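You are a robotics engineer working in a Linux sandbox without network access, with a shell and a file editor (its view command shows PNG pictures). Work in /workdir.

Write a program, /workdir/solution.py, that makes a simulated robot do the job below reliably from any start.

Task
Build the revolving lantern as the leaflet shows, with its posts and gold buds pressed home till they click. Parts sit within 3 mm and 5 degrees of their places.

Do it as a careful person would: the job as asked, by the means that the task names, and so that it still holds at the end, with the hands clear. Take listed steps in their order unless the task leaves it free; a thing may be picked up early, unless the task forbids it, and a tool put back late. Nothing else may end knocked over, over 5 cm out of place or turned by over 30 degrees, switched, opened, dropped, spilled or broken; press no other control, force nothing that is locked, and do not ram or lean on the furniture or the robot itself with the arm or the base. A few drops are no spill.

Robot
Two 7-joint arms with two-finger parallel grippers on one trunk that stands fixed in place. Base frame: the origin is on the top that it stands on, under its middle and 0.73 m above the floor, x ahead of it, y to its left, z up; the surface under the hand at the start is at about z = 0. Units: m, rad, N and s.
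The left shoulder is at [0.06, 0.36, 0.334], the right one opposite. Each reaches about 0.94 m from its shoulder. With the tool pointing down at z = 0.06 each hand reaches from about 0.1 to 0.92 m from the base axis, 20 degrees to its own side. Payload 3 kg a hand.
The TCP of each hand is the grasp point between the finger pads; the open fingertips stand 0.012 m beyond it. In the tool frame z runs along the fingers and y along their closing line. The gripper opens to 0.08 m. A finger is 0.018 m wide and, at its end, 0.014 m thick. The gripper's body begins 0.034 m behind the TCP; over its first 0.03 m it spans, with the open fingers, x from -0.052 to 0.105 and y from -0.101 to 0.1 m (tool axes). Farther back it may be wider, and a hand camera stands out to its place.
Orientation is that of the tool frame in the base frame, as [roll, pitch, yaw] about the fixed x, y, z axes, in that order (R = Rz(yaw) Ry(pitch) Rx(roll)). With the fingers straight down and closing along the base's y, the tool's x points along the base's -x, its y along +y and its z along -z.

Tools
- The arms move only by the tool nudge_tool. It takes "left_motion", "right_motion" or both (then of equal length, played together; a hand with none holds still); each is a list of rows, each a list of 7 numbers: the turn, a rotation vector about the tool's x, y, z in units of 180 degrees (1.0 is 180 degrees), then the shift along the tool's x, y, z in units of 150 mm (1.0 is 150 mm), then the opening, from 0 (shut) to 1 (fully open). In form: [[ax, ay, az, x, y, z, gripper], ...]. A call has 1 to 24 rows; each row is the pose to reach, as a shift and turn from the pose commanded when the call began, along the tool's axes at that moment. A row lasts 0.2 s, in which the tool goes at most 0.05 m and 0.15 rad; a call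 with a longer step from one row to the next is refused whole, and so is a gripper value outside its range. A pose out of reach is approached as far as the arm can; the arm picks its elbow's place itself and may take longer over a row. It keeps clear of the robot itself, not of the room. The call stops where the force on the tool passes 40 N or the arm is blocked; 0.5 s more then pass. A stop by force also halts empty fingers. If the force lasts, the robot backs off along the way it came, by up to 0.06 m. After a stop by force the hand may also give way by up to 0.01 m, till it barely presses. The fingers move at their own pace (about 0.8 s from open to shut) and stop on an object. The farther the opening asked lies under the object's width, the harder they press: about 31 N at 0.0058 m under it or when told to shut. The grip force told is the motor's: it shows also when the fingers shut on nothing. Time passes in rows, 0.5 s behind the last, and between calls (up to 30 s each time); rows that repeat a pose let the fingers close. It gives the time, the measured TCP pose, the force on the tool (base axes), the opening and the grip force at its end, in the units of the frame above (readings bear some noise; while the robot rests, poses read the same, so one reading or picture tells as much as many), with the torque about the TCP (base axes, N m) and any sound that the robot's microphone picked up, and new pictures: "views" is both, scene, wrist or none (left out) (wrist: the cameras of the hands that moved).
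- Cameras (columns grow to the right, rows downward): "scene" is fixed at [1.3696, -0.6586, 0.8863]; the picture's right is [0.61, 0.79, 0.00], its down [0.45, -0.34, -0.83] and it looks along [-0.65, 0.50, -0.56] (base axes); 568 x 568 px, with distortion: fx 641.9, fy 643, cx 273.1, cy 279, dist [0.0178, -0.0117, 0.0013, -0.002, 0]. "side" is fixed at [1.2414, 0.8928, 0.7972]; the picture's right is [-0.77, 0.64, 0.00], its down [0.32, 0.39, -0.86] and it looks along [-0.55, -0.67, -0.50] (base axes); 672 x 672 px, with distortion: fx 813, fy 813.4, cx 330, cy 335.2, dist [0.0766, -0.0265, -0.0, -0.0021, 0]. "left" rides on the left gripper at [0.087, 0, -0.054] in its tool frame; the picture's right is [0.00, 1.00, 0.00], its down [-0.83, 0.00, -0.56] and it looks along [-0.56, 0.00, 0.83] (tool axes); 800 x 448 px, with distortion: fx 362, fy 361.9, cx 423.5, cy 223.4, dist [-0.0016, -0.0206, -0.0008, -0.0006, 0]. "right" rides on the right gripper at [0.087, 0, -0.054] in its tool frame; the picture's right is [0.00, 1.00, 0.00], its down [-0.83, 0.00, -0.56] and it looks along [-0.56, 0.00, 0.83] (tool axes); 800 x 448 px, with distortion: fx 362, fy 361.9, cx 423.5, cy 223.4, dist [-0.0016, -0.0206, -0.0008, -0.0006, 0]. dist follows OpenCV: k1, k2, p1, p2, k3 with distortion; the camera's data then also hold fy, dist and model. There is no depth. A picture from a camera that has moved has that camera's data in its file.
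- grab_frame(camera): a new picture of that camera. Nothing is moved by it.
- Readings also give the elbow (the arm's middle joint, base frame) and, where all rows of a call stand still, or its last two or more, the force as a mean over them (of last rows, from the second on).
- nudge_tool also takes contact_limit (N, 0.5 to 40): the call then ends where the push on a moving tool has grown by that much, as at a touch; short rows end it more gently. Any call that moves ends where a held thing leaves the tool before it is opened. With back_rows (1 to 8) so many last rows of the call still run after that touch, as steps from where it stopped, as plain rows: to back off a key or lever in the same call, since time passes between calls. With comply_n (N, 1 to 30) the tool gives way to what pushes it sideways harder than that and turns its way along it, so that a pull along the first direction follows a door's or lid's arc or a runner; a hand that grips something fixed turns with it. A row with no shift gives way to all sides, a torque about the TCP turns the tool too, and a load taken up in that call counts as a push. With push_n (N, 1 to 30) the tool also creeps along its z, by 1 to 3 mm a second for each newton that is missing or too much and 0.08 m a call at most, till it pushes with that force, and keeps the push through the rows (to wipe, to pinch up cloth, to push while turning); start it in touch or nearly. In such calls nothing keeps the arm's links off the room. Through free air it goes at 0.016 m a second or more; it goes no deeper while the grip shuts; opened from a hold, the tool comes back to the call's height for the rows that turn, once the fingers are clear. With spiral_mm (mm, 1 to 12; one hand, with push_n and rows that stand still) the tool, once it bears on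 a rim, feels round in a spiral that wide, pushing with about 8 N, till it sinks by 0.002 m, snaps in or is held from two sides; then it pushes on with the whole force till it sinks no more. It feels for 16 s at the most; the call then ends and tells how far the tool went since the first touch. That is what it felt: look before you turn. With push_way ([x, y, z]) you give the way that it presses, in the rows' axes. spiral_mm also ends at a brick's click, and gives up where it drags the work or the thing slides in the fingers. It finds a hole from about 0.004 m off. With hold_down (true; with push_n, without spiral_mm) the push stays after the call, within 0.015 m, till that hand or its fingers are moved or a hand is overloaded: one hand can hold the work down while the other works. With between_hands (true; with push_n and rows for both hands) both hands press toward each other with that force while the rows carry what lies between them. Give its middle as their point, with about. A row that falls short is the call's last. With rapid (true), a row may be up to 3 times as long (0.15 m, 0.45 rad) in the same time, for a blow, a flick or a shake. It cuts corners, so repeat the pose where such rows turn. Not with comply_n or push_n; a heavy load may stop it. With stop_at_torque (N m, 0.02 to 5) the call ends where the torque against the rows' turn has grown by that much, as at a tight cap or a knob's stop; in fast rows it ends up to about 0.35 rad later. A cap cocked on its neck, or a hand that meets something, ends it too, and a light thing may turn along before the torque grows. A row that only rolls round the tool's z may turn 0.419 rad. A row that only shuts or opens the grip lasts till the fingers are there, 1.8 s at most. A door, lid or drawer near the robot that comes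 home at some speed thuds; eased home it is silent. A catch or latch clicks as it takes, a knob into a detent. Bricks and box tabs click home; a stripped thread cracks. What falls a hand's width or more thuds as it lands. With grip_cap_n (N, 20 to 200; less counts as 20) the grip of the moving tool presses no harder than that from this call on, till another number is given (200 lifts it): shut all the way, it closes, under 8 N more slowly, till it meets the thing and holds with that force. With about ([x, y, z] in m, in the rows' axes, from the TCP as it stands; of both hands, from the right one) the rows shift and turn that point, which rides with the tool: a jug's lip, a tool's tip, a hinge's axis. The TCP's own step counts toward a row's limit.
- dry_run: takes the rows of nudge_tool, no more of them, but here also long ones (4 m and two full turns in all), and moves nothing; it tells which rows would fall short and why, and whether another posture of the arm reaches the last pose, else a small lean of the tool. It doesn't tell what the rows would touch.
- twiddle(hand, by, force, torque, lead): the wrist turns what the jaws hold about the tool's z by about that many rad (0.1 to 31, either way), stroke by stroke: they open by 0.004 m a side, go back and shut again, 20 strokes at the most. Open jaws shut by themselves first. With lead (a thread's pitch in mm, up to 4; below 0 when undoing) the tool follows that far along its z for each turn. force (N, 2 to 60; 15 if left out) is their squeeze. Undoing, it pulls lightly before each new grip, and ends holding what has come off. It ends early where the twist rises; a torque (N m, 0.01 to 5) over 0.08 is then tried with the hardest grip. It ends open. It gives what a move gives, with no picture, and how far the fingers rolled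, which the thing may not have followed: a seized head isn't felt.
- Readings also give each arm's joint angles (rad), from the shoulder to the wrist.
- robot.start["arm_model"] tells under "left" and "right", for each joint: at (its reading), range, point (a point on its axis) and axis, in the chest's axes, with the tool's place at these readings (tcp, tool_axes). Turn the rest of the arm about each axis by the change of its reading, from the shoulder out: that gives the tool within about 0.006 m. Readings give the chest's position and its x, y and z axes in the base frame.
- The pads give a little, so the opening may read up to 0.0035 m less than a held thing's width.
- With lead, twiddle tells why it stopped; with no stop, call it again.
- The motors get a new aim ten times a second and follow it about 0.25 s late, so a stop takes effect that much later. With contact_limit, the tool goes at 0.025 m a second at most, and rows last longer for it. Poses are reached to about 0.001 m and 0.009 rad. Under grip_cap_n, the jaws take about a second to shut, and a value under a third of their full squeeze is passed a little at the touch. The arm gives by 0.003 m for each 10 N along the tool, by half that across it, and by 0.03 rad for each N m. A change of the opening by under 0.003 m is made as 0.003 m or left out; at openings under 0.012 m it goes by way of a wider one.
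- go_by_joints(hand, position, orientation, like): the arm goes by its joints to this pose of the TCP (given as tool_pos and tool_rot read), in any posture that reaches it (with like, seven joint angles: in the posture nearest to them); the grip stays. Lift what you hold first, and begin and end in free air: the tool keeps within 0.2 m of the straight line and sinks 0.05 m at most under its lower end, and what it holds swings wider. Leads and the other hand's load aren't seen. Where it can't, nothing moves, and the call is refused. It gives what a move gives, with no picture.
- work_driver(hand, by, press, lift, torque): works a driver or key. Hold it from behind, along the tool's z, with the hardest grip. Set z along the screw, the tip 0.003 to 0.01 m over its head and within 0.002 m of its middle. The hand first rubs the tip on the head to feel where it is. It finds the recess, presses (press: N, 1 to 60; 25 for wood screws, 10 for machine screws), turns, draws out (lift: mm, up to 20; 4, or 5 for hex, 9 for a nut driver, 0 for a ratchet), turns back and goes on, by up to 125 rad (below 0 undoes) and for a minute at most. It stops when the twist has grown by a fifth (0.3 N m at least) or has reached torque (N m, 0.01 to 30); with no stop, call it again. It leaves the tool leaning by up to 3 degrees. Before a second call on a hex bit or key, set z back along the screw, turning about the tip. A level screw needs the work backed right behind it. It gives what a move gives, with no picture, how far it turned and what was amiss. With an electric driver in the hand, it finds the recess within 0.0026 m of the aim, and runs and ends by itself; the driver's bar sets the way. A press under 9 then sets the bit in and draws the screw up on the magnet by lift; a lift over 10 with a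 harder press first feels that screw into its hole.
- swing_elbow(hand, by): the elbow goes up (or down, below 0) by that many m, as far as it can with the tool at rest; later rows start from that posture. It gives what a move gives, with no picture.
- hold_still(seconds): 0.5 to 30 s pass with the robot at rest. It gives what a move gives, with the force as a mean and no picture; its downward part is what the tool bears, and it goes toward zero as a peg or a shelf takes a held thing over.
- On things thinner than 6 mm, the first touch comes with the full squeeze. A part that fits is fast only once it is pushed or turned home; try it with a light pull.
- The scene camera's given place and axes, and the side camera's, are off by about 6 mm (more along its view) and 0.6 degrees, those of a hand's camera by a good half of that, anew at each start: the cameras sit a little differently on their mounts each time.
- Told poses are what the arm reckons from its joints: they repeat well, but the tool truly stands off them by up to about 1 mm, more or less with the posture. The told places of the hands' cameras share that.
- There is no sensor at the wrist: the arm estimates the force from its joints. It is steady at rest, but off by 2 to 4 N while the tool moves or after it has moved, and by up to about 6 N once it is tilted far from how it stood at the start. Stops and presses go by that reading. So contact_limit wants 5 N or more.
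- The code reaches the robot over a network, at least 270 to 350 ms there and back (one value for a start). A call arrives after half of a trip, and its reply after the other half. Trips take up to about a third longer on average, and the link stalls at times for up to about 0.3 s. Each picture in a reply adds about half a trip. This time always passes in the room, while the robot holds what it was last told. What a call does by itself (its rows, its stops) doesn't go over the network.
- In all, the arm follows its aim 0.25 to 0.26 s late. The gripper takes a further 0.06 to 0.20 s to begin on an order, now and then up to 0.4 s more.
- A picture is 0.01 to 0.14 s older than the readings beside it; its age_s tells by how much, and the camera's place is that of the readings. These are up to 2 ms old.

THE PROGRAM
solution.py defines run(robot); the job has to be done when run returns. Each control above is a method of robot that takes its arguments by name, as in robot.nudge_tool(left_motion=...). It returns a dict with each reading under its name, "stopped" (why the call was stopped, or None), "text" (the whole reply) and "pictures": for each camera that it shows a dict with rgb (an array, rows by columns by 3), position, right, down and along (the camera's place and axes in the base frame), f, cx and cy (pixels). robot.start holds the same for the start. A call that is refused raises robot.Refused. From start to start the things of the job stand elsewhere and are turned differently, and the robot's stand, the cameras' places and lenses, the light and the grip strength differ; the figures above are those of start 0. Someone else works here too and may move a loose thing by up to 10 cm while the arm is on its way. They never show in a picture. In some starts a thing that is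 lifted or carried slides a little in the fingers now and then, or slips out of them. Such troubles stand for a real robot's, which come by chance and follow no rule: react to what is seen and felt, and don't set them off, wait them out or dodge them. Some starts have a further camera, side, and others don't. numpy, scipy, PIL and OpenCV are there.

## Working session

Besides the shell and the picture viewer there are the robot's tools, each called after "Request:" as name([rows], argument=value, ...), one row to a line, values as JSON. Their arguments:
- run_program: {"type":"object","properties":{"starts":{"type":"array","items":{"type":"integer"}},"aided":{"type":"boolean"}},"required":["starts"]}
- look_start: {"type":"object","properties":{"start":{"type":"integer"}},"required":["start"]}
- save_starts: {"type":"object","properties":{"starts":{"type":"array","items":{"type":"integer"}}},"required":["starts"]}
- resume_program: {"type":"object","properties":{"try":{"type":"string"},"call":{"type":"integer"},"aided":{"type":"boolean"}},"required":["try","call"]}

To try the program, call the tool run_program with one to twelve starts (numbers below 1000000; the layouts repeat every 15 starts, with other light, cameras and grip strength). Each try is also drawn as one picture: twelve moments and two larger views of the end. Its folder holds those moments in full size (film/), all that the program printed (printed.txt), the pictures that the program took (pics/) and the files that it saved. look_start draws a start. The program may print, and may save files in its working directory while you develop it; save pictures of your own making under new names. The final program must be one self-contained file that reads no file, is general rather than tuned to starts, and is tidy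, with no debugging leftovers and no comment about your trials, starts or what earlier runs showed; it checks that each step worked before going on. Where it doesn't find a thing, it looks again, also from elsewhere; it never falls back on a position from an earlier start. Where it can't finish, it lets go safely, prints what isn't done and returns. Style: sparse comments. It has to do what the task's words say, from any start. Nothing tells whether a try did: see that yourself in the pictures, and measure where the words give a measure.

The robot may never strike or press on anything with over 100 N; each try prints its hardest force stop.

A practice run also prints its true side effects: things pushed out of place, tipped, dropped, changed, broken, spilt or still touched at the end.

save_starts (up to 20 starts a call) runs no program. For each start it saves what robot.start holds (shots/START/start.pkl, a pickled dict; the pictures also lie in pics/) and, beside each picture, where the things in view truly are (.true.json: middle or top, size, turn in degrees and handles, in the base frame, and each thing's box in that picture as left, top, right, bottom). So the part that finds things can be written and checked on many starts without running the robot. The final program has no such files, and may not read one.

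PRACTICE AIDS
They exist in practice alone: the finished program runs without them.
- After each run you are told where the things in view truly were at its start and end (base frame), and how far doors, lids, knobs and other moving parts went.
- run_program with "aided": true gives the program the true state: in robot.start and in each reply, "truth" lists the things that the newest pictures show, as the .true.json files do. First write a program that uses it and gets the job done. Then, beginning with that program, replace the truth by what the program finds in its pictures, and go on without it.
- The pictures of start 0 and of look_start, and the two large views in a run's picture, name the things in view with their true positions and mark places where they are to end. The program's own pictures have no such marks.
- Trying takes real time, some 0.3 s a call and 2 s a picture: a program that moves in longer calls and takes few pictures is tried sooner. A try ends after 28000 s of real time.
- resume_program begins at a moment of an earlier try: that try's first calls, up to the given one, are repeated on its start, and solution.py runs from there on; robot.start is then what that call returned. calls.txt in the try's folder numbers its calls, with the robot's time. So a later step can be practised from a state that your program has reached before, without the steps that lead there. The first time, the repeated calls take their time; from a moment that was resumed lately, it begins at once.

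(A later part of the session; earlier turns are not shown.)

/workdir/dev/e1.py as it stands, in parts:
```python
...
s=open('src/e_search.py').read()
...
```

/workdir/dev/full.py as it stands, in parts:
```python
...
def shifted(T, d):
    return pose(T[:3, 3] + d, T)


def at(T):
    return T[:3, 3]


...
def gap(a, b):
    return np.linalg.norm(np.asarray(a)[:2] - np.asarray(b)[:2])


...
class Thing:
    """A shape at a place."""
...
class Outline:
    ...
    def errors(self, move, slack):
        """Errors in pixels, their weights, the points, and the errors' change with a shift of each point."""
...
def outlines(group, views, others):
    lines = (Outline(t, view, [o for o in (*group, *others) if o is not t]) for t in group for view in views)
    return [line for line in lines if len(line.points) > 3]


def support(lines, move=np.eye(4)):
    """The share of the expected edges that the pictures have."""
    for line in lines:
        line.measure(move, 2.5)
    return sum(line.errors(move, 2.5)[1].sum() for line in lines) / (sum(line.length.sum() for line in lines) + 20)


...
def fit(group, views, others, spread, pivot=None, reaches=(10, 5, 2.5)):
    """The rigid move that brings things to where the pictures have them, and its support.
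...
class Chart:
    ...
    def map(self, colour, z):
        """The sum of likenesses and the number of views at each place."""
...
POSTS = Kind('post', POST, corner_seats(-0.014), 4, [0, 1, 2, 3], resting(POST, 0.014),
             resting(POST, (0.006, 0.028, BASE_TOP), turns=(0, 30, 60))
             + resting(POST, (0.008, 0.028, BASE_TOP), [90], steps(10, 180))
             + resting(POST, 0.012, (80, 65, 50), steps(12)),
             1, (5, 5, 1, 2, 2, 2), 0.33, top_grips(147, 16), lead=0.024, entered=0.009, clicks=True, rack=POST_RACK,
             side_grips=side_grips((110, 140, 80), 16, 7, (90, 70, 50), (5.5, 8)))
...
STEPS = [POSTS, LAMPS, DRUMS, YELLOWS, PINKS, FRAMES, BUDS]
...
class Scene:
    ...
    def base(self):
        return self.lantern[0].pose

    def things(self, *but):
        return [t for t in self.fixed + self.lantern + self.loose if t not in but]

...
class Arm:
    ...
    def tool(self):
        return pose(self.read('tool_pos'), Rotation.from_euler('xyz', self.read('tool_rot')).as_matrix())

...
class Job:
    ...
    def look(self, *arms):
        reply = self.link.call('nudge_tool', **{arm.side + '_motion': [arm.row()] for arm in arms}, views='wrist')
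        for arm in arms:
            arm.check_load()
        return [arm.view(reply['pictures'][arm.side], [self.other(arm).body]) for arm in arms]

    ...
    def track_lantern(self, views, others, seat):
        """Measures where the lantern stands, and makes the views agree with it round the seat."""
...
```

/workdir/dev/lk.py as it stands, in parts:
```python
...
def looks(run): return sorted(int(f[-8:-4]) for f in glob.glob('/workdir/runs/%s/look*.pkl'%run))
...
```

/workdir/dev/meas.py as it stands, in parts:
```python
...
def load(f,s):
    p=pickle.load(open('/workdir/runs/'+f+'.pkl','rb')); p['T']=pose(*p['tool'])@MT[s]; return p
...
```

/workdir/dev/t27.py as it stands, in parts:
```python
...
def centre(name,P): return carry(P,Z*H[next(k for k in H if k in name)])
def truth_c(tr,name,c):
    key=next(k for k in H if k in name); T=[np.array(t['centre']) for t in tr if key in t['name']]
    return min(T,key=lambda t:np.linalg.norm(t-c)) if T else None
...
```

View /tmp/o.png

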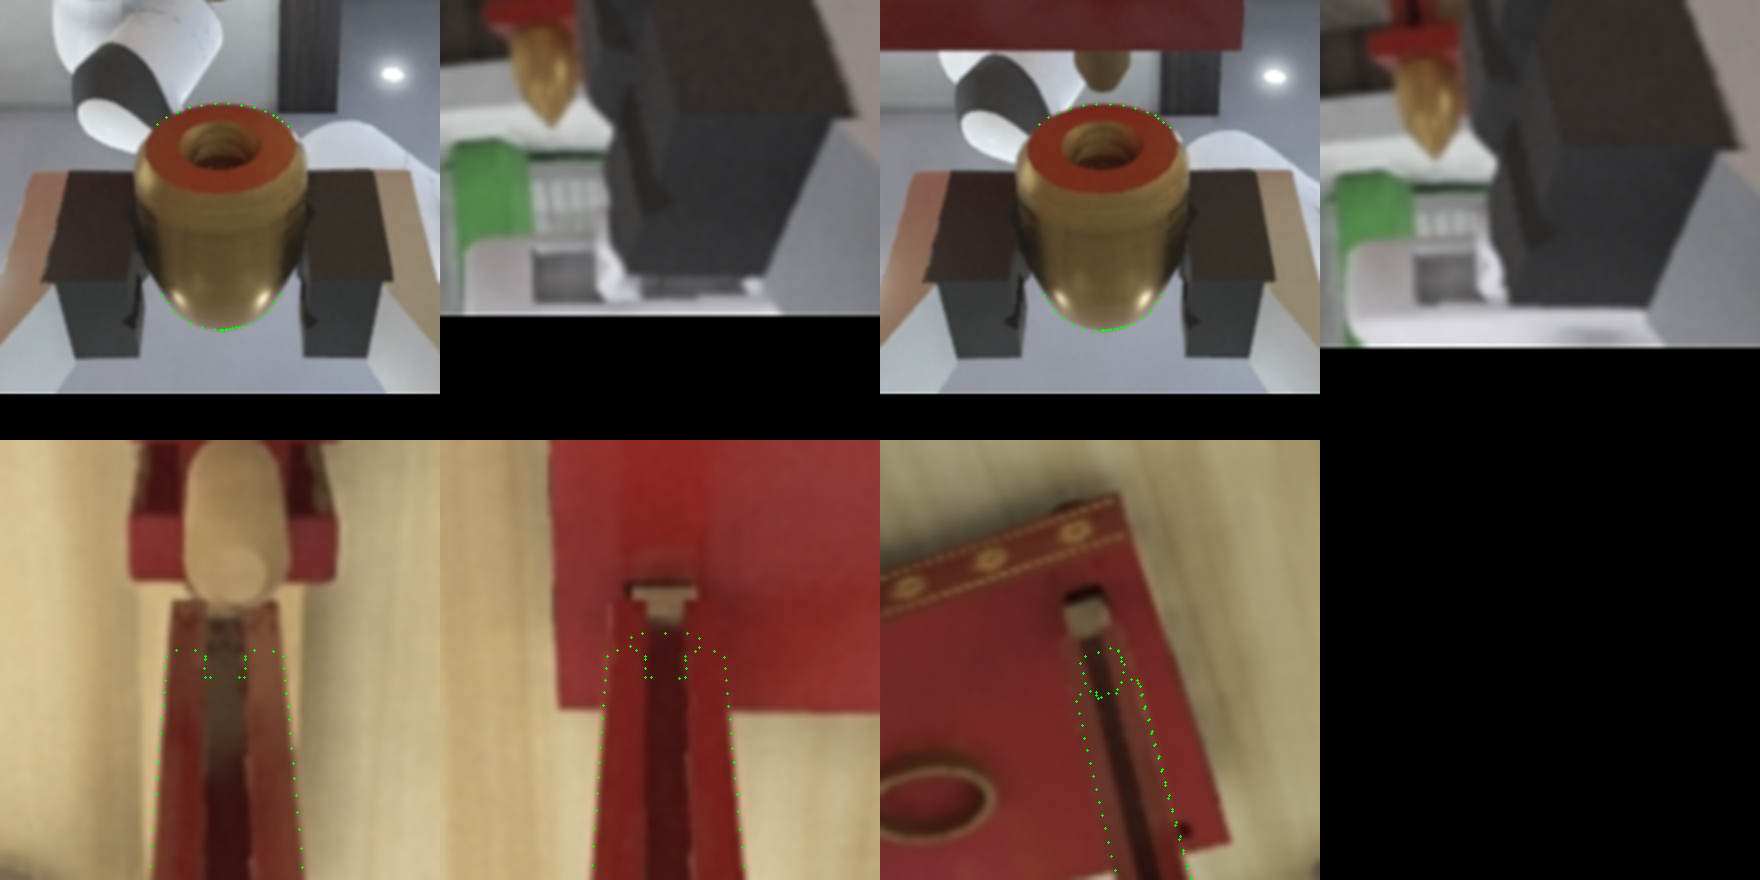

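```bash
cd /workdir/dev; cat > t63.py <<'E'
# cache of in-hand looks: registered tools, grasp, truth
from t27 import *
import multiprocessing as mp
def one(r):
    out=[]; last=None
    for n in looks(r):
        try: d=pickle.load(open('/workdir/runs/%s/look%04d.pkl'%(r,n),'rb'))
        except Exception: continue
        if not d['loads']: last=None; continue
        (side,(k,p)),=d['loads'].items()
        if last is None: last=[]; out.append((r,k,side,p,last))
        if len(last)>2 or not d['truth']: continue
        sc,V,held,tr=look(r,n)
        if len(V)==2:
            j=Job.__new__(Job); j.scene=sc
            seat=min(held.kind.seats,key=lambda s:gap(at(sc.base@s),at(held.pose)))
            try: j.track_lantern(V,[held],seat)
            except Trouble: continue
        last.append((n,[v.tool for v in V],[t.pose for t in sc.lantern]))
    return out
if __name__=='__main__':
    R=[f.split('/')[-1] for p in ('021','023','024','030','032') for f in sorted(glob.glob('/workdir/runs/%s_*'%p))]
    pickle.dump(sum(mp.Pool(2).map(one,R,1),[]),open('/tmp/t63.pkl','wb'))
E
time python3 t63.py
```

```text
Still running in the background as job /tmp/bash_jobs.1000/1d41e31731b8 (pid 17089).
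```

```bash
cd /workdir/dev; cat > t64.py <<'E'
# candidates of track_load with their errors
from t27 import *
import multiprocessing as mp
def one(e):
    r,k,side,grasp,seq=e; kind=STEPS[k-6]; out=[]
    for i,(n,tools,lan) in enumerate(seq[:2]):
        sc,V,held,tr=look(r,n)
        for v,t in zip(V,tools): v.tool=t
        for t,p in zip(sc.lantern,lan): t.pose=p
        V.sort(key=lambda v:v.side!=side); tool=V[0].tool; G=tool@grasp
        c=truth_c(tr,kind.name,centre(kind.name,G))
        if c is None: continue
        row=[]
        for sag,reach in ((0,6),(0,24),(8,16),(8,6),(16,6))+((12,6),(4,6))*(kind is POSTS):
            guess=shifted(G,-Z*sag/1000)
            move,share=fit([Thing(kind.shape,guess)],V,sc.things(),(1,.4,1.5,.3,.8,.4),tool,(reach,reach/2,4,2.5))
            L=outlines([Thing(kind.shape,move@guess)],V,sc.things()); support(L)
            w=np.concatenate([l.errors(np.eye(4),2.5)[1] for l in L]+[[]]); ln=np.concatenate([l.length for l in L]+[[]])
            cross=np.concatenate([1-l.runs[:,2]**2 for l in L]+[[]])
            row.append((share,(centre(kind.name,move@guess)-c)*1e3,(w@cross)/(ln@cross+20),ln.sum(),ln@cross,(centre(kind.name,move@guess)-centre(kind.name,G))*1e3))
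        out.append((kind.name,r,n,i,len(V),(centre(kind.name,G)-c)*1e3,row))
    return out
if __name__=='__main__':
    E=[e for e in pickle.load(open('/tmp/t63.pkl','rb')) if STEPS[e[1]-6].name in sys.argv[1].split(',')]
    pickle.dump(sum(mp.Pool(2).map(one,E,4),[]),open('/tmp/t64_%s.pkl'%sys.argv[2],'wb'))
E
```

```text
(no output)
```

```bash
cd /workdir/dev; ls -la /tmp/t63.pkl; time timeout 570 python3 t64.py post,bud a
```

```text
-rw-r--r-- 1 agent agent 4729750 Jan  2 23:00 /tmp/t63.pkl
real	1m51.102s
user	3m37.236s
sys	0m1.037s
```

```bash
cd /workdir/dev; (timeout 560 python3 t64.py 'lamp,drum,yellow screen,pink screen,top frame' b > /tmp/b.txt 2>&1 &); cat > t65.py <<'E'
import pickle,numpy as np,sys
np.set_printoptions(precision=1,suppress=True,linewidth=220)
D=pickle.load(open('/tmp/t64_%s.pkl'%sys.argv[1],'rb')); N=np.linalg.norm
for name in sorted({d[0] for d in D}):
    R=[d for d in D if d[0]==name]; print('==',name,len(R))
    for d in R:
        row=d[6]; real=N(d[5])>3.5
        false=[c for c in row[1:] if c[0]>max(row[0][0],.15)+(.04 if name!='post' else .02) and N(c[1])>N(row[0][1])+2]
        if real or false: print('REAL ' if real else 'false',d[1][4:]if 0 else d[1][:3]+d[1][-5:],d[2],'v%d'%d[4],d[5],' | '.join('%.2f x%.2f e%.1f'%(c[0],c[2],N(c[1])) for c in row))
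E
python3 t65.py a | cut -c1-210
```

```text
== bud 735
false 021t1050 538 v1 [ 0.1 -0.1 -0. ] 0.22 x0.23 e0.3 | 0.27 x0.26 e0.2 | 0.27 x0.27 e3.0 | 0.00 x0.00 e8.0 | 0.00 x0.00 e16.0
false 021t1051 74 v1 [-0.4 -0.1  0.5] 0.61 x0.61 e0.3 | 0.62 x0.62 e0.3 | 0.67 x0.66 e3.7 | 0.04 x0.04 e6.8 | 0.01 x0.01 e15.9
false 021t1052 114 v1 [ 0.  -0.4  0.2] 0.41 x0.41 e0.8 | 0.40 x0.40 e0.8 | 0.48 x0.48 e4.3 | 0.01 x0.01 e8.6 | 0.09 x0.09 e15.0
false 021t1052 478 v2 [ 0.2  0.3 -1.4] 0.40 x0.41 e1.1 | 0.40 x0.40 e0.9 | 0.44 x0.44 e3.4 | 0.08 x0.08 e8.8 | 0.03 x0.03 e16.7
REAL  021t1054 117 v1 [ 1.8 -3.7  0.2] 0.15 x0.15 e3.7 | 0.22 x0.22 e4.2 | 0.19 x0.19 e8.8 | 0.20 x0.20 e9.0 | 0.18 x0.18 e15.6
REAL  021t1054 137 v1 [-4.9  3.5 -0.2] 0.30 x0.30 e6.5 | 0.31 x0.31 e6.4 | 0.12 x0.12 e10.0 | 0.12 x0.12 e10.0 | 0.03 x0.05 e17.0
false 021t1056 58 v1 [0.6 0.1 0.3] 0.62 x0.62 e0.6 | 0.60 x0.60 e0.6 | 0.73 x0.73 e3.9 | 0.01 x0.01 e7.0 | 0.01 x0.01 e15.7
false 021t1056 76 v1 [-1.  -0.9 -0.1] 0.44 x0.44 e1.6 | 0.42 x0.43 e1.6 | 0.50 x0.50 e6.0 | 0.03 x0.03 e7.7 | 0.08 x0.08 e15.9
false 021t1056 112 v1 [ 1.  -0.4 -0.2] 0.62 x0.62 e0.7 | 0.62 x0.62 e0.7 | 0.70 x0.70 e3.7 | 0.02 x0.02 e6.4 | 0.00 x0.00 e16.3
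false 021t1056 132 v1 [-0.6 -0.2  0.2] 0.58 x0.58 e0.7 | 0.59 x0.59 e0.7 | 0.75 x0.75 e4.3 | 0.03 x0.03 e6.3 | 0.00 x0.00 e15.8
false 021t1064 372 v1 [-0.1 -0.1  0.5] 0.49 x0.50 e0.3 | 0.46 x0.48 e0.4 | 0.54 x0.54 e2.6 | 0.00 x0.00 e6.7 | 0.00 x0.00 e15.5
false 023t1079 454 v1 [0.2 0.9 0.4] 0.41 x0.41 e0.6 | 0.42 x0.49 e0.6 | 0.46 x0.49 e7.2 | 0.02 x0.02 e7.9 | 0.00 x0.00 e15.6
false 023t1079 470 v1 [-0.1  0.1  0.6] 0.13 x0.13 e0.5 | 0.09 x0.08 e0.7 | 0.22 x0.21 e2.7 | 0.00 x0.00 e7.4 | 0.00 x0.00 e15.4
false 023t1079 501 v1 [ 0.2  1.  -0.4] 0.41 x0.41 e0.7 | 0.42 x0.42 e0.7 | 0.49 x0.49 e7.8 | 0.02 x0.02 e8.6 | 0.00 x0.00 e16.4
false 023t1082 124 v1 [0.4 0.3 0.3] 0.36 x0.36 e0.6 | 0.36 x0.36 e0.6 | 0.59 x0.57 e4.5 | 0.10 x0.10 e7.1 | 0.03 x0.03 e16.0
false 023t1082 417 v1 [0.3 0.1 0.2] 0.46 x0.46 e0.7 | 0.45 x0.46 e0.6 | 0.51 x0.50 e3.0 | 0.00 x0.00 e7.7 | 0.01 x0.01 e15.7
false 023t1082 508 v1 [ 0.  -0.1  0.3] 0.40 x0.40 e0.6 | 0.43 x0.39 e0.6 | 0.51 x0.51 e5.3 | 0.47 x0.47 e5.5 | 0.01 x0.01 e15.8
REAL  023t1084 160 v1 [ 0.1 -4.7 -0.2] 0.14 x0.14 e4.6 | 0.12 x0.12 e4.5 | 0.12 x0.12 e4.6 | 0.02 x0.01 e8.2 | 0.02 x0.02 e16.0
REAL  023t1085 495 v1 [-4.8 -0.4  0.1] 0.14 x0.14 e4.7 | 0.15 x0.15 e4.7 | 0.04 x0.04 e6.1 | 0.01 x0.01 e8.5 | 0.02 x0.02 e16.3
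false 023t1086 58 v1 [-0.2  0.4  0.3] 0.60 x0.60 e0.8 | 0.61 x0.61 e0.8 | 0.73 x0.74 e4.5 | 0.00 x0.00 e7.7 | 0.01 x0.01 e15.6
false 023t1086 79 v1 [-0.8 -0.1 -0.5] 0.46 x0.46 e1.2 | 0.46 x0.46 e1.3 | 0.51 x0.50 e5.7 | 0.03 x0.03 e8.6 | 0.07 x0.07 e16.8
REAL  024t1093 76 v1 [-4.1 -1.7  0.5] 0.40 x0.37 e4.3 | 0.38 x0.38 e4.3 | 0.24 x0.24 e5.8 | 0.03 x0.03 e7.7 | 0.01 x0.01 e16.0
false 024t1093 518 v1 [-0.  -0.6 -0.1] 0.53 x0.53 e0.8 | 0.53 x0.54 e0.8 | 0.63 x0.63 e3.1 | 0.01 x0.01 e7.4 | 0.00 x0.00 e16.1
false 024t1094 510 v1 [ 0.1  1.1 -0.1] 0.37 x0.37 e0.3 | 0.38 x0.38 e0.3 | 0.46 x0.44 e7.6 | 0.01 x0.01 e8.2 | 0.00 x0.00 e16.2
false 024t1096 74 v1 [-0.9  0.4  0. ] 0.49 x0.49 e0.8 | 0.48 x0.48 e0.8 | 0.69 x0.69 e3.8 | 0.02 x0.02 e7.7 | 0.01 x0.01 e16.1
false 024t1097 118 v1 [-0.4 -0.2  1.4] 0.37 x0.37 e0.6 | 0.37 x0.37 e0.5 | 0.50 x0.50 e4.1 | 0.05 x0.05 e7.2 | 0.03 x0.03 e14.5
false 024t1101 77 v1 [-1.  -0.3 -0.4] 0.40 x0.41 e1.4 | 0.41 x0.42 e1.3 | 0.54 x0.54 e5.8 | 0.03 x0.03 e8.8 | 0.11 x0.11 e16.8
REAL  030t1116 408 v1 [0.4 3.2 2.2] 0.29 x0.24 e4.5 | 0.30 x0.24 e4.5 | 0.17 x0.18 e2.0 | 0.05 x0.04 e5.2 | 0.02 x0.02 e13.7
REAL  030t1116 413 v2 [0.4 3.8 2. ] 0.35 x0.34 e5.0 | 0.35 x0.36 e5.0 | 0.28 x0.29 e5.4 | 0.28 x0.29 e5.7 | 0.02 x0.02 e14.5
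REAL  030t1116 610 v1 [0.6 3.4 3.1] 0.35 x0.33 e5.4 | 0.33 x0.32 e5.3 | 0.14 x0.14 e2.4 | 0.02 x0.01 e5.7 | 0.03 x0.03 e13.5
REAL  030t1116 615 v2 [1.7 2.8 1.9] 0.48 x0.46 e4.8 | 0.47 x0.45 e4.8 | 0.36 x0.35 e5.9 | 0.36 x0.36 e5.9 | 0.01 x0.01 e14.5
REAL  030t1116 761 v1 [0.2 3.7 2.3] 0.35 x0.35 e4.0 | 0.36 x0.36 e4.0 | 0.31 x0.31 e2.9 | 0.04 x0.02 e5.7 | 0.04 x0.04 e13.7
false 030t1116 767 v2 [ 0.4 -1.4  2.5] 0.14 x0.15 e2.9 | 0.11 x0.11 e3.4 | 0.33 x0.35 e5.8 | 0.33 x0.35 e5.8 | 0.33 x0.33 e13.5
REAL  030t1116 822 v1 [1.5 2.4 2.4] 0.19 x0.19 e4.5 | 0.21 x0.20 e4.5 | 0.09 x0.08 e3.3 | 0.05 x0.05 e4.4 | 0.03 x0.03 e13.4
REAL  030t1116 933 v1 [1.4 2.8 2. ] 0.27 x0.27 e4.2 | 0.28 x0.26 e4.4 | 0.12 x0.12 e2.1 | 0.01 x0.01 e6.6 | 0.02 x0.02 e14.3
REAL  030t1116 939 v2 [0.8 0.2 3.7] 0.14 x0.14 e3.8 | 0.24 x0.23 e4.0 | 0.29 x0.29 e4.3 | 0.29 x0.29 e4.3 | 0.14 x0.13 e12.1
false 030t1116 1049 v1 [ 0.3  3.  -0.3] 0.03 x0.03 e2.9 | 0.23 x0.23 e5.1 | 0.08 x0.08 e8.9 | 0.09 x0.09 e8.9 | 0.01 x0.01 e16.6
REAL  030t1121 55 v1 [-2.4  2.5  0.9] 0.42 x0.43 e3.0 | 0.43 x0.43 e3.0 | 0.43 x0.42 e5.3 | 0.04 x0.04 e7.6 | 0.00 x0.00 e15.5
REAL  030t1123 76 v1 [-4.9 -1.6  0.3] 0.31 x0.29 e4.6 | 0.29 x0.29 e4.5 | 0.18 x0.18 e6.0 | 0.02 x0.02 e8.4 | 0.01 x0.01 e16.3
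false 030t1125 545 v1 [-0.2 -0.1  0.6] 0.36 x0.36 e0.8 | 0.36 x0.36 e0.8 | 0.53 x0.53 e4.4 | 0.03 x0.03 e6.1 | 0.00 x0.00 e15.6
false 030t1129 120 v1 [-0.2 -0.2  0.3] 0.38 x0.38 e1.1 | 0.40 x0.40 e0.6 | 0.54 x0.54 e3.3 | 0.04 x0.04 e8.1 | 0.02 x0.02 e15.4
false 030t1129 430 v1 [0.5 0.5 1.7] 0.05 x0.04 e1.7 | 0.29 x0.29 e2.0 | 0.26 x0.25 e3.4 | 0.20 x0.20 e6.1 | 0.04 x0.04 e13.6
false 032t1143 117 v1 [-0.6 -0.4  1.1] 0.39 x0.39 e0.7 | 0.37 x0.37 e0.8 | 0.47 x0.47 e3.7 | 0.00 x0.00 e6.9 | 0.00 x0.00 e14.9
false 032t1143 489 v1 [-0.3 -0.3  0.4] 0.40 x0.40 e0.4 | 0.40 x0.40 e0.4 | 0.46 x0.46 e3.4 | 0.02 x0.02 e7.9 | 0.03 x0.03 e15.6
false 032t1144 516 v1 [-0.7  0.9  0. ] 0.38 x0.38 e1.6 | 0.41 x0.37 e1.6 | 0.42 x0.42 e7.3 | 0.11 x0.11 e7.6 | 0.00 x0.00 e16.0
false 032t1144 532 v1 [ 0.4  1.  -0.2] 0.16 x0.14 e1.4 | 0.22 x0.22 e1.4 | 0.22 x0.22 e3.8 | 0.00 x0.00 e8.1 | 0.00 x0.00 e16.2
false 032t1150 74 v1 [-0.2  0.1 -0.4] 0.48 x0.48 e0.8 | 0.48 x0.48 e0.7 | 0.60 x0.60 e3.3 | 0.03 x0.03 e7.3 | 0.00 x0.00 e16.0
false 032t1152 373 v1 [-0.2 -0.6  0.6] 0.45 x0.45 e0.7 | 0.46 x0.46 e0.7 | 0.52 x0.54 e2.7 | 0.01 x0.01 e7.6 | 0.00 x0.00 e15.4
REAL  032t1153 103 v1 [-3.3 -1.5  0.8] 0.28 x0.28 e3.6 | 0.16 x0.17 e3.7 | 0.18 x0.19 e5.2 | 0.01 x0.00 e8.3 | 0.02 x0.02 e15.5
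false 032t1153 543 v2 [ 0.8 -0.5  2. ] 0.07 x0.07 e2.3 | 0.43 x0.43 e2.8 | 0.35 x0.35 e5.4 | 0.38 x0.38 e5.5 | 0.00 x0.00 e14.0
false 032t1154 355 v1 [ 0.3 -0.4 -0.1] 0.40 x0.40 e0.9 | 0.41 x0.41 e0.9 | 0.49 x0.49 e3.5 | 0.02 x0.02 e7.8 | 0.00 x0.00 e15.9
false 032t1154 401 v1 [-0.1  0.1  0.1] 0.44 x0.44 e0.5 | 0.44 x0.44 e0.2 | 0.60 x0.60 e2.9 | 0.01 x0.01 e7.1 | 0.00 x0.00 e15.9
false 032t1155 488 v1 [0.4 0.1 0.2] 0.40 x0.40 e0.8 | 0.41 x0.41 e0.7 | 0.45 x0.45 e3.6 | 0.01 x0.01 e6.0 | 0.01 x0.01 e16.0
== post 493
false 021t1050 142 v1 [ 0.5 -0.7  2. ] 0.64 x0.64 e1.9 | 0.65 x0.65 e1.9 | 0.67 x0.70 e5.7 | 0.69 x0.70 e5.3 | 0.52 x0.52 e14.1 | 0.56 x0.56 e9.6 | 0.68 x0.68 e1.8
false 021t1052 131 v1 [-0.9 -0.2  0.6] 0.70 x0.70 e1.7 | 0.70 x0.70 e1.7 | 0.75 x0.75 e7.5 | 0.75 x0.75 e7.2 | 0.60 x0.60 e15.4 | 0.74 x0.74 e10.6 | 0.74 x0.74 e3.5
false 021t1053 201 v1 [-0.4 -0.9  2.5] 0.69 x0.69 e2.9 | 0.69 x0.69 e2.9 | 0.70 x0.70 e6.6 | 0.72 x0.72 e5.5 | 0.51 x0.51 e14.0 | 0.58 x0.59 e8.7 | 0.71 x0.71 e0.8
false 021t1056 196 v1 [-0.3  1.3  0.4] 0.69 x0.69 e0.9 | 0.69 x0.69 e0.9 | 0.72 x0.72 e8.3 | 0.72 x0.72 e8.3 | 0.63 x0.63 e15.7 | 0.67 x0.67 e11.2 | 0.69 x0.69 e3.8
false 021t1057 73 v1 [-0.6  0.8  1.4] 0.68 x0.68 e1.2 | 0.63 x0.63 e1.0 | 0.71 x0.71 e6.8 | 0.70 x0.70 e6.8 | 0.57 x0.56 e14.3 | 0.68 x0.68 e10.4 | 0.71 x0.71 e3.2
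false 023t1077 138 v1 [ 0.2 -0.7  1.6] 0.64 x0.64 e2.2 | 0.64 x0.64 e2.2 | 0.66 x0.68 e5.8 | 0.68 x0.68 e6.0 | 0.52 x0.52 e14.1 | 0.66 x0.66 e9.3 | 0.67 x0.67 e2.5
false 023t1078 110 v1 [-0.3 -0.1  1.3] 0.66 x0.66 e1.7 | 0.68 x0.68 e1.7 | 0.69 x0.69 e6.4 | 0.68 x0.68 e6.4 | 0.55 x0.55 e14.5 | 0.55 x0.55 e10.5 | 0.68 x0.68 e1.6
false 023t1078 136 v1 [-0.5 -0.3  1.5] 0.64 x0.64 e1.8 | 0.64 x0.64 e1.7 | 0.66 x0.66 e7.7 | 0.66 x0.66 e6.1 | 0.49 x0.49 e14.5 | 0.68 x0.68 e8.8 | 0.64 x0.64 e2.9
false 023t1079 131 v1 [0.8 0.5 1.7] 0.68 x0.68 e1.5 | 0.65 x0.67 e1.3 | 0.69 x0.70 e6.1 | 0.72 x0.71 e8.4 | 0.54 x0.54 e14.4 | 0.72 x0.70 e9.6 | 0.70 x0.70 e3.5
false 023t1079 178 v1 [ 0.3 -0.4  1.8] 0.71 x0.71 e2.7 | 0.71 x0.71 e2.7 | 0.74 x0.74 e5.8 | 0.72 x0.72 e7.5 | 0.55 x0.56 e13.7 | 0.73 x0.73 e9.0 | 0.73 x0.73 e2.4
false 023t1083 140 v1 [0.  1.1 1.4] 0.60 x0.60 e1.4 | 0.59 x0.59 e1.4 | 0.67 x0.67 e7.9 | 0.65 x0.65 e7.7 | 0.55 x0.55 e14.4 | 0.69 x0.69 e10.5 | 0.61 x0.61 e3.1
false 023t1087 120 v1 [-1.2 -0.1  1.5] 0.66 x0.66 e1.8 | 0.69 x0.69 e2.6 | 0.71 x0.70 e5.7 | 0.70 x0.70 e6.4 | 0.54 x0.54 e14.8 | 0.55 x0.55 e10.4 | 0.70 x0.70 e3.1
REAL  024t1093 133 v1 [-0.1  1.7 18.6] 0.59 x0.59 e17.3 | 0.38 x0.38 e22.5 | 0.51 x0.54 e8.9 | 0.60 x0.59 e9.9 | 0.63 x0.63 e2.1 | 0.60 x0.60 e6.2 | 0.60 x0.59 e13.8
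REAL  024t1093 137 v2 [-0.5  1.4 17.7] 0.51 x0.51 e16.6 | 0.48 x0.48 e14.1 | 0.52 x0.51 e7.6 | 0.53 x0.53 e9.6 | 0.59 x0.58 e1.7 | 0.57 x0.58 e2.7 | 0.52 x0.52 e13.9
REAL  024t1094 181 v1 [-0.2 -1.6  4.9] 0.57 x0.57 e4.9 | 0.58 x0.58 e4.9 | 0.62 x0.62 e3.0 | 0.61 x0.61 e3.1 | 0.60 x0.60 e11.2 | 0.64 x0.64 e6.3 | 0.61 x0.61 e1.9
false 024t1095 111 v1 [0.3 0.6 1.5] 0.66 x0.66 e1.7 | 0.67 x0.67 e3.0 | 0.70 x0.70 e7.1 | 0.70 x0.70 e6.5 | 0.67 x0.67 e13.6 | 0.70 x0.71 e9.6 | 0.68 x0.68 e2.7
false 024t1095 134 v1 [0.1 1.1 0.5] 0.67 x0.67 e1.9 | 0.67 x0.67 e1.8 | 0.67 x0.69 e7.5 | 0.69 x0.69 e7.7 | 0.48 x0.48 e16.0 | 0.67 x0.68 e11.1 | 0.68 x0.68 e3.8
false 024t1095 155 v1 [0.  1.1 1.1] 0.59 x0.59 e1.4 | 0.55 x0.55 e1.4 | 0.62 x0.63 e7.8 | 0.63 x0.63 e8.1 | 0.46 x0.46 e15.2 | 0.65 x0.66 e9.4 | 0.59 x0.58 e2.9
false 024t1096 199 v1 [-0.5  0.1  1.6] 0.69 x0.69 e1.7 | 0.71 x0.71 e1.8 | 0.62 x0.65 e8.6 | 0.72 x0.74 e6.1 | 0.47 x0.46 e15.5 | 0.65 x0.65 e9.7 | 0.69 x0.69 e3.0
false 024t1098 132 v1 [-0.3  0.1  1.2] 0.67 x0.67 e1.7 | 0.68 x0.68 e1.8 | 0.73 x0.73 e4.2 | 0.73 x0.73 e8.6 | 0.56 x0.56 e14.9 | 0.56 x0.57 e10.3 | 0.70 x0.70 e3.5
false 030t1118 181 v1 [-0.1  0.9  1.2] 0.65 x0.65 e1.3 | 0.64 x0.64 e1.3 | 0.67 x0.68 e7.0 | 0.65 x0.67 e7.2 | 0.56 x0.56 e14.9 | 0.69 x0.69 e10.2 | 0.69 x0.69 e3.5
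false 030t1118 229 v1 [-0.3  0.4  1.3] 0.67 x0.69 e1.5 | 0.69 x0.71 e1.5 | 0.69 x0.70 e6.8 | 0.71 x0.72 e6.8 | 0.66 x0.64 e13.4 | 0.69 x0.69 e9.6 | 0.71 x0.72 e3.3
false 030t1118 250 v1 [-0.4 -0.8 -2.1] 0.76 x0.76 e1.8 | 0.76 x0.76 e1.9 | 0.77 x0.77 e9.0 | 0.76 x0.76 e9.0 | 0.59 x0.59 e16.8 | 0.73 x0.73 e12.9 | 0.79 x0.79 e4.9
false 030t1119 93 v1 [-0.8 -0.8  1.9] 0.65 x0.65 e2.5 | 0.65 x0.65 e2.6 | 0.70 x0.70 e3.8 | 0.69 x0.68 e5.5 | 0.51 x0.51 e13.7 | 0.66 x0.66 e9.1 | 0.65 x0.65 e3.0
false 030t1120 91 v1 [-0.6  0.6  1.3] 0.61 x0.61 e1.4 | 0.62 x0.62 e1.4 | 0.65 x0.65 e7.9 | 0.65 x0.65 e7.9 | 0.53 x0.55 e14.0 | 0.66 x0.67 e9.1 | 0.63 x0.63 e3.0
false 030t1122 92 v1 [0.5 0.4 1.4] 0.66 x0.66 e1.6 | 0.66 x0.66 e1.6 | 0.65 x0.65 e8.6 | 0.64 x0.64 e8.6 | 0.51 x0.51 e14.6 | 0.68 x0.68 e9.5 | 0.63 x0.63 e3.5
false 030t1122 115 v1 [-0.5  0.8  0.3] 0.73 x0.73 e1.1 | 0.73 x0.73 e1.1 | 0.76 x0.76 e9.3 | 0.75 x0.75 e9.2 | 0.54 x0.54 e15.9 | 0.72 x0.72 e10.9 | 0.71 x0.71 e4.3
false 030t1124 75 v1 [-0.6  0.5  1.2] 0.61 x0.61 e1.6 | 0.61 x0.61 e1.8 | 0.66 x0.66 e6.4 | 0.65 x0.65 e7.8 | 0.49 x0.49 e14.8 | 0.55 x0.55 e10.9 | 0.63 x0.63 e2.9
false 030t1124 101 v1 [-0.2  0.7  2.2] 0.68 x0.68 e2.2 | 0.67 x0.67 e2.2 | 0.72 x0.72 e7.7 | 0.73 x0.73 e7.6 | 0.57 x0.57 e13.1 | 0.73 x0.73 e8.5 | 0.70 x0.70 e2.1
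false 030t1124 120 v1 [-0.   0.3  1.4] 0.65 x0.68 e1.6 | 0.70 x0.67 e1.1 | 0.72 x0.72 e7.1 | 0.71 x0.71 e7.1 | 0.58 x0.58 e13.9 | 0.56 x0.56 e11.3 | 0.70 x0.70 e2.5
false 030t1125 173 v1 [-0.1  1.   2.8] 0.59 x0.59 e2.6 | 0.62 x0.62 e3.5 | 0.66 x0.66 e6.5 | 0.66 x0.66 e6.4 | 0.57 x0.57 e12.8 | 0.69 x0.69 e8.2 | 0.68 x0.68 e1.5
false 030t1125 199 v1 [0.4 1.4 3. ] 0.73 x0.73 e2.9 | 0.68 x0.68 e3.5 | 0.74 x0.74 e7.3 | 0.73 x0.73 e7.8 | 0.56 x0.56 e13.2 | 0.76 x0.75 e8.2 | 0.73 x0.73 e2.3
false 030t1128 133 v1 [0.3 0.6 1.9] 0.68 x0.68 e1.4 | 0.67 x0.67 e1.5 | 0.71 x0.71 e4.4 | 0.70 x0.69 e5.9 | 0.53 x0.53 e14.0 | 0.69 x0.69 e9.7 | 0.67 x0.67 e3.4
false 032t1148 164 v1 [ 0.2 -0.2  2.1] 0.69 x0.69 e1.9 | 0.69 x0.69 e1.9 | 0.69 x0.70 e6.1 | 0.70 x0.72 e6.7 | 0.56 x0.55 e13.9 | 0.71 x0.71 e8.7 | 0.73 x0.72 e2.2
false 032t1150 91 v1 [-0.3 -0.7  1.9] 0.68 x0.68 e1.6 | 0.68 x0.68 e1.6 | 0.69 x0.69 e7.7 | 0.70 x0.70 e8.0 | 0.51 x0.51 e14.1 | 0.72 x0.72 e9.1 | 0.66 x0.66 e2.1
false 032t1152 139 v1 [ 0.2 -0.4  1.3] 0.66 x0.66 e1.2 | 0.69 x0.69 e1.1 | 0.71 x0.71 e7.0 | 0.72 x0.72 e6.9 | 0.59 x0.60 e14.7 | 0.70 x0.70 e10.0 | 0.69 x0.69 e2.4
false 032t1153 138 v1 [0.5 1.  2.4] 0.67 x0.67 e2.5 | 0.67 x0.67 e2.5 | 0.71 x0.70 e5.6 | 0.70 x0.70 e6.4 | 0.51 x0.51 e14.0 | 0.67 x0.67 e9.4 | 0.66 x0.66 e2.6
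REAL  032t1153 164 v1 [ 0.4  2.2 18.2] 0.66 x0.66 e17.9 | 0.57 x0.57 e16.5 | 0.63 x0.64 e9.8 | 0.64 x0.64 e9.8 | 0.74 x0.74 e1.9 | 0.68 x0.68 e6.4 | 0.70 x0.70 e15.4
REAL  032t1153 168 v2 [-1.5  3.4 16.5] 0.49 x0.48 e15.2 | 0.46 x0.46 e14.3 | 0.48 x0.48 e7.6 | 0.46 x0.46 e10.4 | 0.53 x0.52 e2.7 | 0.50 x0.50 e3.8 | 0.47 x0.47 e12.8
false 032t1154 92 v1 [0.5 0.5 2.1] 0.56 x0.56 e1.7 | 0.56 x0.56 e1.7 | 0.63 x0.63 e3.9 | 0.61 x0.61 e7.3 | 0.51 x0.51 e13.0 | 0.61 x0.61 e9.8 | 0.57 x0.57 e2.6
false 032t1154 115 v1 [-0.4  0.4  2.3] 0.63 x0.63 e2.2 | 0.62 x0.62 e2.2 | 0.74 x0.74 e3.7 | 0.70 x0.70 e7.5 | 0.52 x0.53 e13.7 | 0.68 x0.68 e9.3 | 0.66 x0.66 e2.3
false 032t1154 137 v1 [ 0.  -0.3  2.4] 0.67 x0.67 e2.2 | 0.67 x0.67 e2.2 | 0.72 x0.71 e5.0 | 0.71 x0.71 e5.3 | 0.54 x0.54 e13.2 | 0.70 x0.70 e8.6 | 0.69 x0.69 e2.1
false 032t1155 185 v1 [-0.3 -0.3 -2.6] 0.77 x0.77 e2.6 | 0.78 x0.77 e2.7 | 0.76 x0.76 e9.5 | 0.71 x0.73 e9.5 | 0.50 x0.50 e17.6 | 0.59 x0.57 e13.4 | 0.80 x0.80 e5.3
false 032t1156 91 v1 [0.1 1.6 1.6] 0.66 x0.66 e2.1 | 0.65 x0.65 e2.1 | 0.66 x0.67 e6.2 | 0.66 x0.66 e8.5 | 0.61 x0.61 e12.3 | 0.70 x0.70 e9.4 | 0.65 x0.65 e3.1
false 032t1156 156 v1 [-0.1  0.8  1.6] 0.59 x0.59 e1.8 | 0.60 x0.60 e1.7 | 0.67 x0.67 e6.6 | 0.67 x0.67 e6.7 | 0.51 x0.51 e14.5 | 0.66 x0.66 e9.6 | 0.63 x0.63 e2.7
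```

```bash
cd /workdir; n=$(grep -n "^ 133" runs/024_start1093/log.txt | head -1 | cut -d: -f1); sed -n "$((n-8)),$((n+32))p" runs/024_start1093/log.txt | cut -c1-170; sed -n 160,168p runs/032_start1153/calls.txt | cut -c1-250; cd dev; python3 - <<'E'
import pickle,numpy as np
D=[d for d in pickle.load(open('/tmp/t64_a.pkl','rb')) if d[0]=='post']
for v in (1,2):
    x=sorted((round(d[6][4][0]-d[6][0][0],3),round(float(d[5][2]),1),d[1],d[2]) for d in D if d[4]==v)[::-1]
    print(v,len(x),[(float(a),b) for a,b,*_ in x[:14]])
E
```

```text
 118  322.1 102.1   track_load -> slip [-0.5  0.6  0. ] [ 0.1  0.4 -0. ] open 15.9 ERR [-0.5 -1.1  1.3] tilt 0.2/0.0 foot [-67.5  67.9  10.2]
 119  326.0 102.2       nudge_tool right lim 7 pos [407.  123.6 175.3] F [1.6 0.  3.7] open 0.0159  []
 120  328.1 102.2       nudge_tool right lim 36 pos [406.3 124.1 174.1] F [-4.7 -4.7 22.6] open 0.0159  ['heard: snap']
 123  332.7 102.2   insert -> share 0.81 moved [-0.1 -0.1 -0.1] 0.1deg
 123  332.7 102.7 insert post right cost 4.2 pick([ 549.7 -154.5  162.3] y91 l1) place([542.3 123.1 172.1] y90 l0)
 126  337.9 102.8   track_part -> share 0.55 moved [ 0.4 -0.1 -0.5] 1.2deg ERR [-0.2  0.9  0.7] tilt 0.4/0.0
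 128  341.4 102.9   track_part -> share 0.66 moved [-0.  -0.1  0.6] 0.5deg ERR [-0.2  0.8  1.3] tilt 0.1/0.0
 130  345.6 103.0       nudge_tool right lim 8 pos [ 549.5 -154.9  161.9] F [ 0.8 -0.1  0. ] open 0.036  []
 133  350.7 103.1   track_load -> slip [0.1 0.5 1.4] [-0.2 -0.   0. ] open 15.1 ERR [-0.8  1.6 17.2] tilt 0.3/0.0 foot [  74.5 -208.2   35.1]
 137  358.0 103.3   track_lantern -> share 0.70 moved [ 0.3  0.7 -0. ] 0.0deg ERR [-0.4  0.8  9.1] tilt 0.0/0.0 yaw -0.02
 137  358.0 103.5   track_load -> slip [0.4 0.5 0.9] [-0.2 -0.   0.3] open 15.1 ERR [-1.1  1.1 16.7] tilt 0.2/0.0 foot [66.1 68.3 20.6]
 138  360.2 103.5       nudge_tool right lim 10 pos [543.2 122.9 197.7] F [0.7 0.  1.1] open 0.0151  []
 139  361.3 103.7   track_lantern -> share 0.69 moved [ 0.1  0.1 -0.1] 0.0deg ERR [-0.3  0.9  9. ] tilt 0.0/0.0 yaw 0.00
 139  361.3 103.9   track_load -> slip [0.4 0.5 2.1] [-0.1 -0.3  0.2] open 15.1 ERR [-0.7  0.9 15.4] tilt 0.3/0.0 foot [67.5 68.4  9.4]
 140  364.4 103.9       nudge_tool right lim 7 pos [544.  122.9 189. ] F [ 0.2  0.  -1.9] open 0.0151 stopped in row 8 (right hand): the force on the tool changed by as m
 142  367.5 103.9   insert -> share 0.69 moved [ 0.1  0.1 -0.1] 0.0deg
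 142  367.5 104.4 insert post right cost 2.8 pick([ 549.7 -209.5  161.9] y93 l1) place([542.7 -12.1 172. ] y90 l0)
 145  372.8 104.5   track_part -> share 0.50 moved [ 0.4  0.1 -0.4] 2.0deg ERR [-0.3  1.   0.5] tilt 0.4/0.0
 147  376.4 104.6   track_part -> share 0.66 moved [-0.3 -0.4  0.9] 0.8deg ERR [-0.6  0.6  1.4] tilt 0.0/0.0
 149  380.6 104.6       nudge_tool right lim 8 pos [ 549.8 -209.5  162.6] F [-0.2 -0.1  0.8] open 0.036  []
 152  385.6 104.8   track_load -> slip [-0.1  0.5 -0.3] [0.1 0.4 0.1] open 15.9 ERR [-0.3  0.6  0.9] tilt 0.3/0.0 foot [  74.3 -265.6   36.9]
 157  397.0 105.1   track_lantern -> share 0.76 moved [ 0.6 -0.1 -0.1] 0.4deg ERR [ 0.2 -0.1  9. ] tilt 0.0/0.0 yaw -0.41
 157  397.0 105.3   track_load -> slip [-0.1  0.5 -0.5] [ 0.1  0.4 -0.1] open 15.9 ERR [-0.6  0.6  0.7] tilt 0.3/0.0 foot [ 67.9 -67.2  21.7]
 158  399.3 105.3       nudge_tool right lim 10 pos [543.3 -13.2 196.8] F [ 0.5 -0.2  0.6] open 0.0159  []
 159  400.3 105.6   track_lantern -> share 0.75 moved [-0.   0.5  0. ] 0.0deg ERR [0.2 0.4 9. ] tilt 0.0/0.0 yaw -0.39
 159  400.3 105.8   track_load -> slip [-0.   0.4 -0.5] [0.  0.5 0.1] open 15.9 ERR [-0.2  1.2  0.4] tilt 0.3/0.0 foot [ 68.3 -69.   10.5]
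 161  403.7 105.8       nudge_tool right lim 10 pos [543.1 -12.3 196.1] F [ 1.1 -0.4  1. ] open 0.0159  []
 162  404.8 106.1   track_lantern -> share 0.76 moved [ 0.  -0.3 -0.1] 0.0deg ERR [0.2 0.1 8.8] tilt 0.0/0.0 yaw -0.35
 162  404.8 106.3   track_load -> slip [ 0.5  0.2 -0.8] [-0.   0.3  0.2] open 15.9 ERR [-0.6  0.9  0.8] tilt 0.2/0.0 foot [ 67.8 -67.9  10. ]
 163  408.9 106.3       nudge_tool right lim 7 pos [543.4 -12.1 175.4] F [-1.1 -1.2  3. ] open 0.0159  []
 164  410.9 106.3       nudge_tool right lim 36 pos [543.3 -12.1 174.3] F [-1.2 -2.  21.6] open 0.0159  ['heard: snap']
 167  415.8 106.3   insert -> share 0.76 moved [ 0.  -0.3 -0.1] 0.0deg
 167  415.8 106.7 insert post right cost 2.1 pick([ 549.7 -264.5  161.2] y91 l0) place([406.9 -11.5 171.9] y90 l0)
 170  420.4 106.8   track_part -> share 0.63 moved [ 0.3  0.9 -0.5] 1.0deg ERR [-0.1  1.5 -0.3] tilt 0.6/0.0
 172  423.9 106.9   track_part -> share 0.73 moved [-0.3 -0.5  1. ] 0.7deg ERR [-0.4  0.9  0.7] tilt 0.2/0.0
 174  428.2 106.9       nudge_tool right lim 8 pos [ 549.5 -263.5  162.1] F [ 1.1 -1.3  0.9] open 0.036  []
 177  433.1 107.0   track_load -> slip [-0.   0.6 -0.4] [0.  0.6 0.1] open 15.9 ERR [-1.2  0.6  1. ] tilt 0.4/0.0 foot [  75.6 -320.5   36.2]
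 181  441.7 107.5   track_lantern -> share 0.73 moved [-0.2 -0.1  0. ] 0.0deg ERR [0.  0.  8.9] tilt 0.0/0.0 yaw -0.36
 181  441.7 107.7   track_load -> slip [-0.3  0.5 -0.3] [ 0.   0.6 -0. ] open 15.9 ERR [0.4 1.4 0.6] tilt 0.4/0.0 foot [-67.4 -68.5  21.7]
 182  444.2 107.7       nudge_tool right lim 10 pos [406.3 -12.  196.2] F [ 1.5 -0.8  0.7] open 0.0159  []
 183  445.2 108.1   track_lantern -> share 0.73 moved [0.  0.  0.1] 0.0deg ERR [0.1 0.  9. ] tilt 0.0/0.0 yaw -0.39
160 384.8 s nudge_tool
161 387.2 s nudge_tool
162 388.7 s nudge_tool
163 391.1 s nudge_tool
164 392.1 s nudge_tool
165 393.9 s nudge_tool
166 396.9 s go_by_joints
167 399.8 s nudge_tool
168 400.9 s nudge_tool
1 258 [(0.074, 18.2), (0.042, 18.6), (0.025, 4.9), (0.009, 1.5), (-0.011, 1.3), (-0.02, 2.8), (-0.048, 2.1), (-0.048, 1.6), (-0.049, 1.4), (-0.064, 0.4), (-0.073, 1.3), (-0.074, 1.4), (-0.076, 0.6), (-0.081, 2.0)]
2 235 [(0.077, 17.7), (0.042, 16.5), (-0.078, 2.2), (-0.09, 0.7), (-0.094, 1.3), (-0.097, 0.6), (-0.099, 1.3), (-0.099, 0.7), (-0.099, 0.4), (-0.101, 1.4), (-0.106, 0.0), (-0.109, 0.7), (-0.109, 0.1), (-0.111, 2.4)]
```

```bash
cd /workdir/dev; sleep 100; cat /tmp/b.txt; python3 t65.py b | cut -c1-190 | awk '/^==/{print; next} /REAL/{print; next} {n++; if (n%6==0) print}' | head -70
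```

```text
== drum 112
REAL  030t1120 219 v2 [0.2 0.2 4.3] 0.57 x0.57 e1.2 | 0.61 x0.61 e3.6 | 0.62 x0.62 e4.0 | 0.62 x0.62 e4.1 | 0.60 x0.60 e4.8
REAL  030t1121 213 v2 [-0.4  1.4  4.1] 0.54 x0.54 e0.4 | 0.57 x0.57 e4.0 | 0.59 x0.58 e4.3 | 0.58 x0.58 e4.4 | 0.55 x0.55 e5.3
REAL  030t1125 313 v2 [0.9 1.8 4.2] 0.59 x0.59 e0.7 | 0.61 x0.61 e1.6 | 0.61 x0.62 e2.5 | 0.60 x0.60 e3.4 | 0.48 x0.49 e5.8
REAL  032t1150 208 v2 [-0.8 -0.2 13.9] 0.03 x0.03 e14.4 | 0.51 x0.51 e2.1 | 0.56 x0.56 e3.5 | 0.54 x0.53 e1.6 | 0.55 x0.55 e4.0
== lamp 141
REAL  023t1082 246 v1 [ 0.8  1.9 14.2] 0.20 x0.20 e13.3 | 0.10 x0.11 e11.3 | 0.30 x0.30 e4.9 | 0.30 x0.30 e5.0 | 0.38 x0.38 e1.3
REAL  023t1082 251 v2 [ 0.6  1.  13.7] 0.26 x0.26 e14.7 | 0.21 x0.23 e10.6 | 0.42 x0.42 e2.3 | 0.41 x0.41 e2.3 | 0.44 x0.44 e0.9
REAL  030t1128 80 v1 [ 0.2 -0.3  3.8] 0.02 x0.02 e3.8 | 0.03 x0.03 e4.7 | 0.05 x0.06 e4.2 | 0.07 x0.06 e4.2 | 0.03 x0.03 e12.1
== pink screen 220
REAL  021t1057 267 v2 [ 0.5 -0.4 -3.4] 0.68 x0.68 e0.5 | 0.68 x0.67 e0.5 | 0.69 x0.69 e0.6 | 0.51 x0.52 e9.4 | 0.44 x0.44 e18.0
== top frame 111
REAL  032t1156 379 v2 [-0.2  0.3  3.7] 0.14 x0.14 e2.7 | 0.50 x0.50 e1.2 | 0.50 x0.50 e1.2 | 0.29 x0.29 e3.7 | 0.33 x0.33 e10.3
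== yellow screen 220
false 023t1077 265 v1 [ 0.2 -0.9  0.3] 0.41 x0.41 e0.8 | 0.44 x0.44 e0.9 | 0.51 x0.50 e8.4 | 0.54 x0.54 e8.5 | 0.68 x0.68 e15.8
REAL  032t1146 271 v2 [-0.5 -2.5 -2.5] 0.85 x0.85 e3.1 | 0.85 x0.85 e3.1 | 0.72 x0.71 e9.9 | 0.71 x0.69 e10.1 | 0.56 x0.56 e18.2
REAL  032t1153 356 v2 [0.3 1.1 4.5] 0.77 x0.77 e4.2 | 0.76 x0.76 e3.8 | 0.87 x0.87 e3.0 | 0.87 x0.87 e3.0 | 0.74 x0.78 e10.5
```

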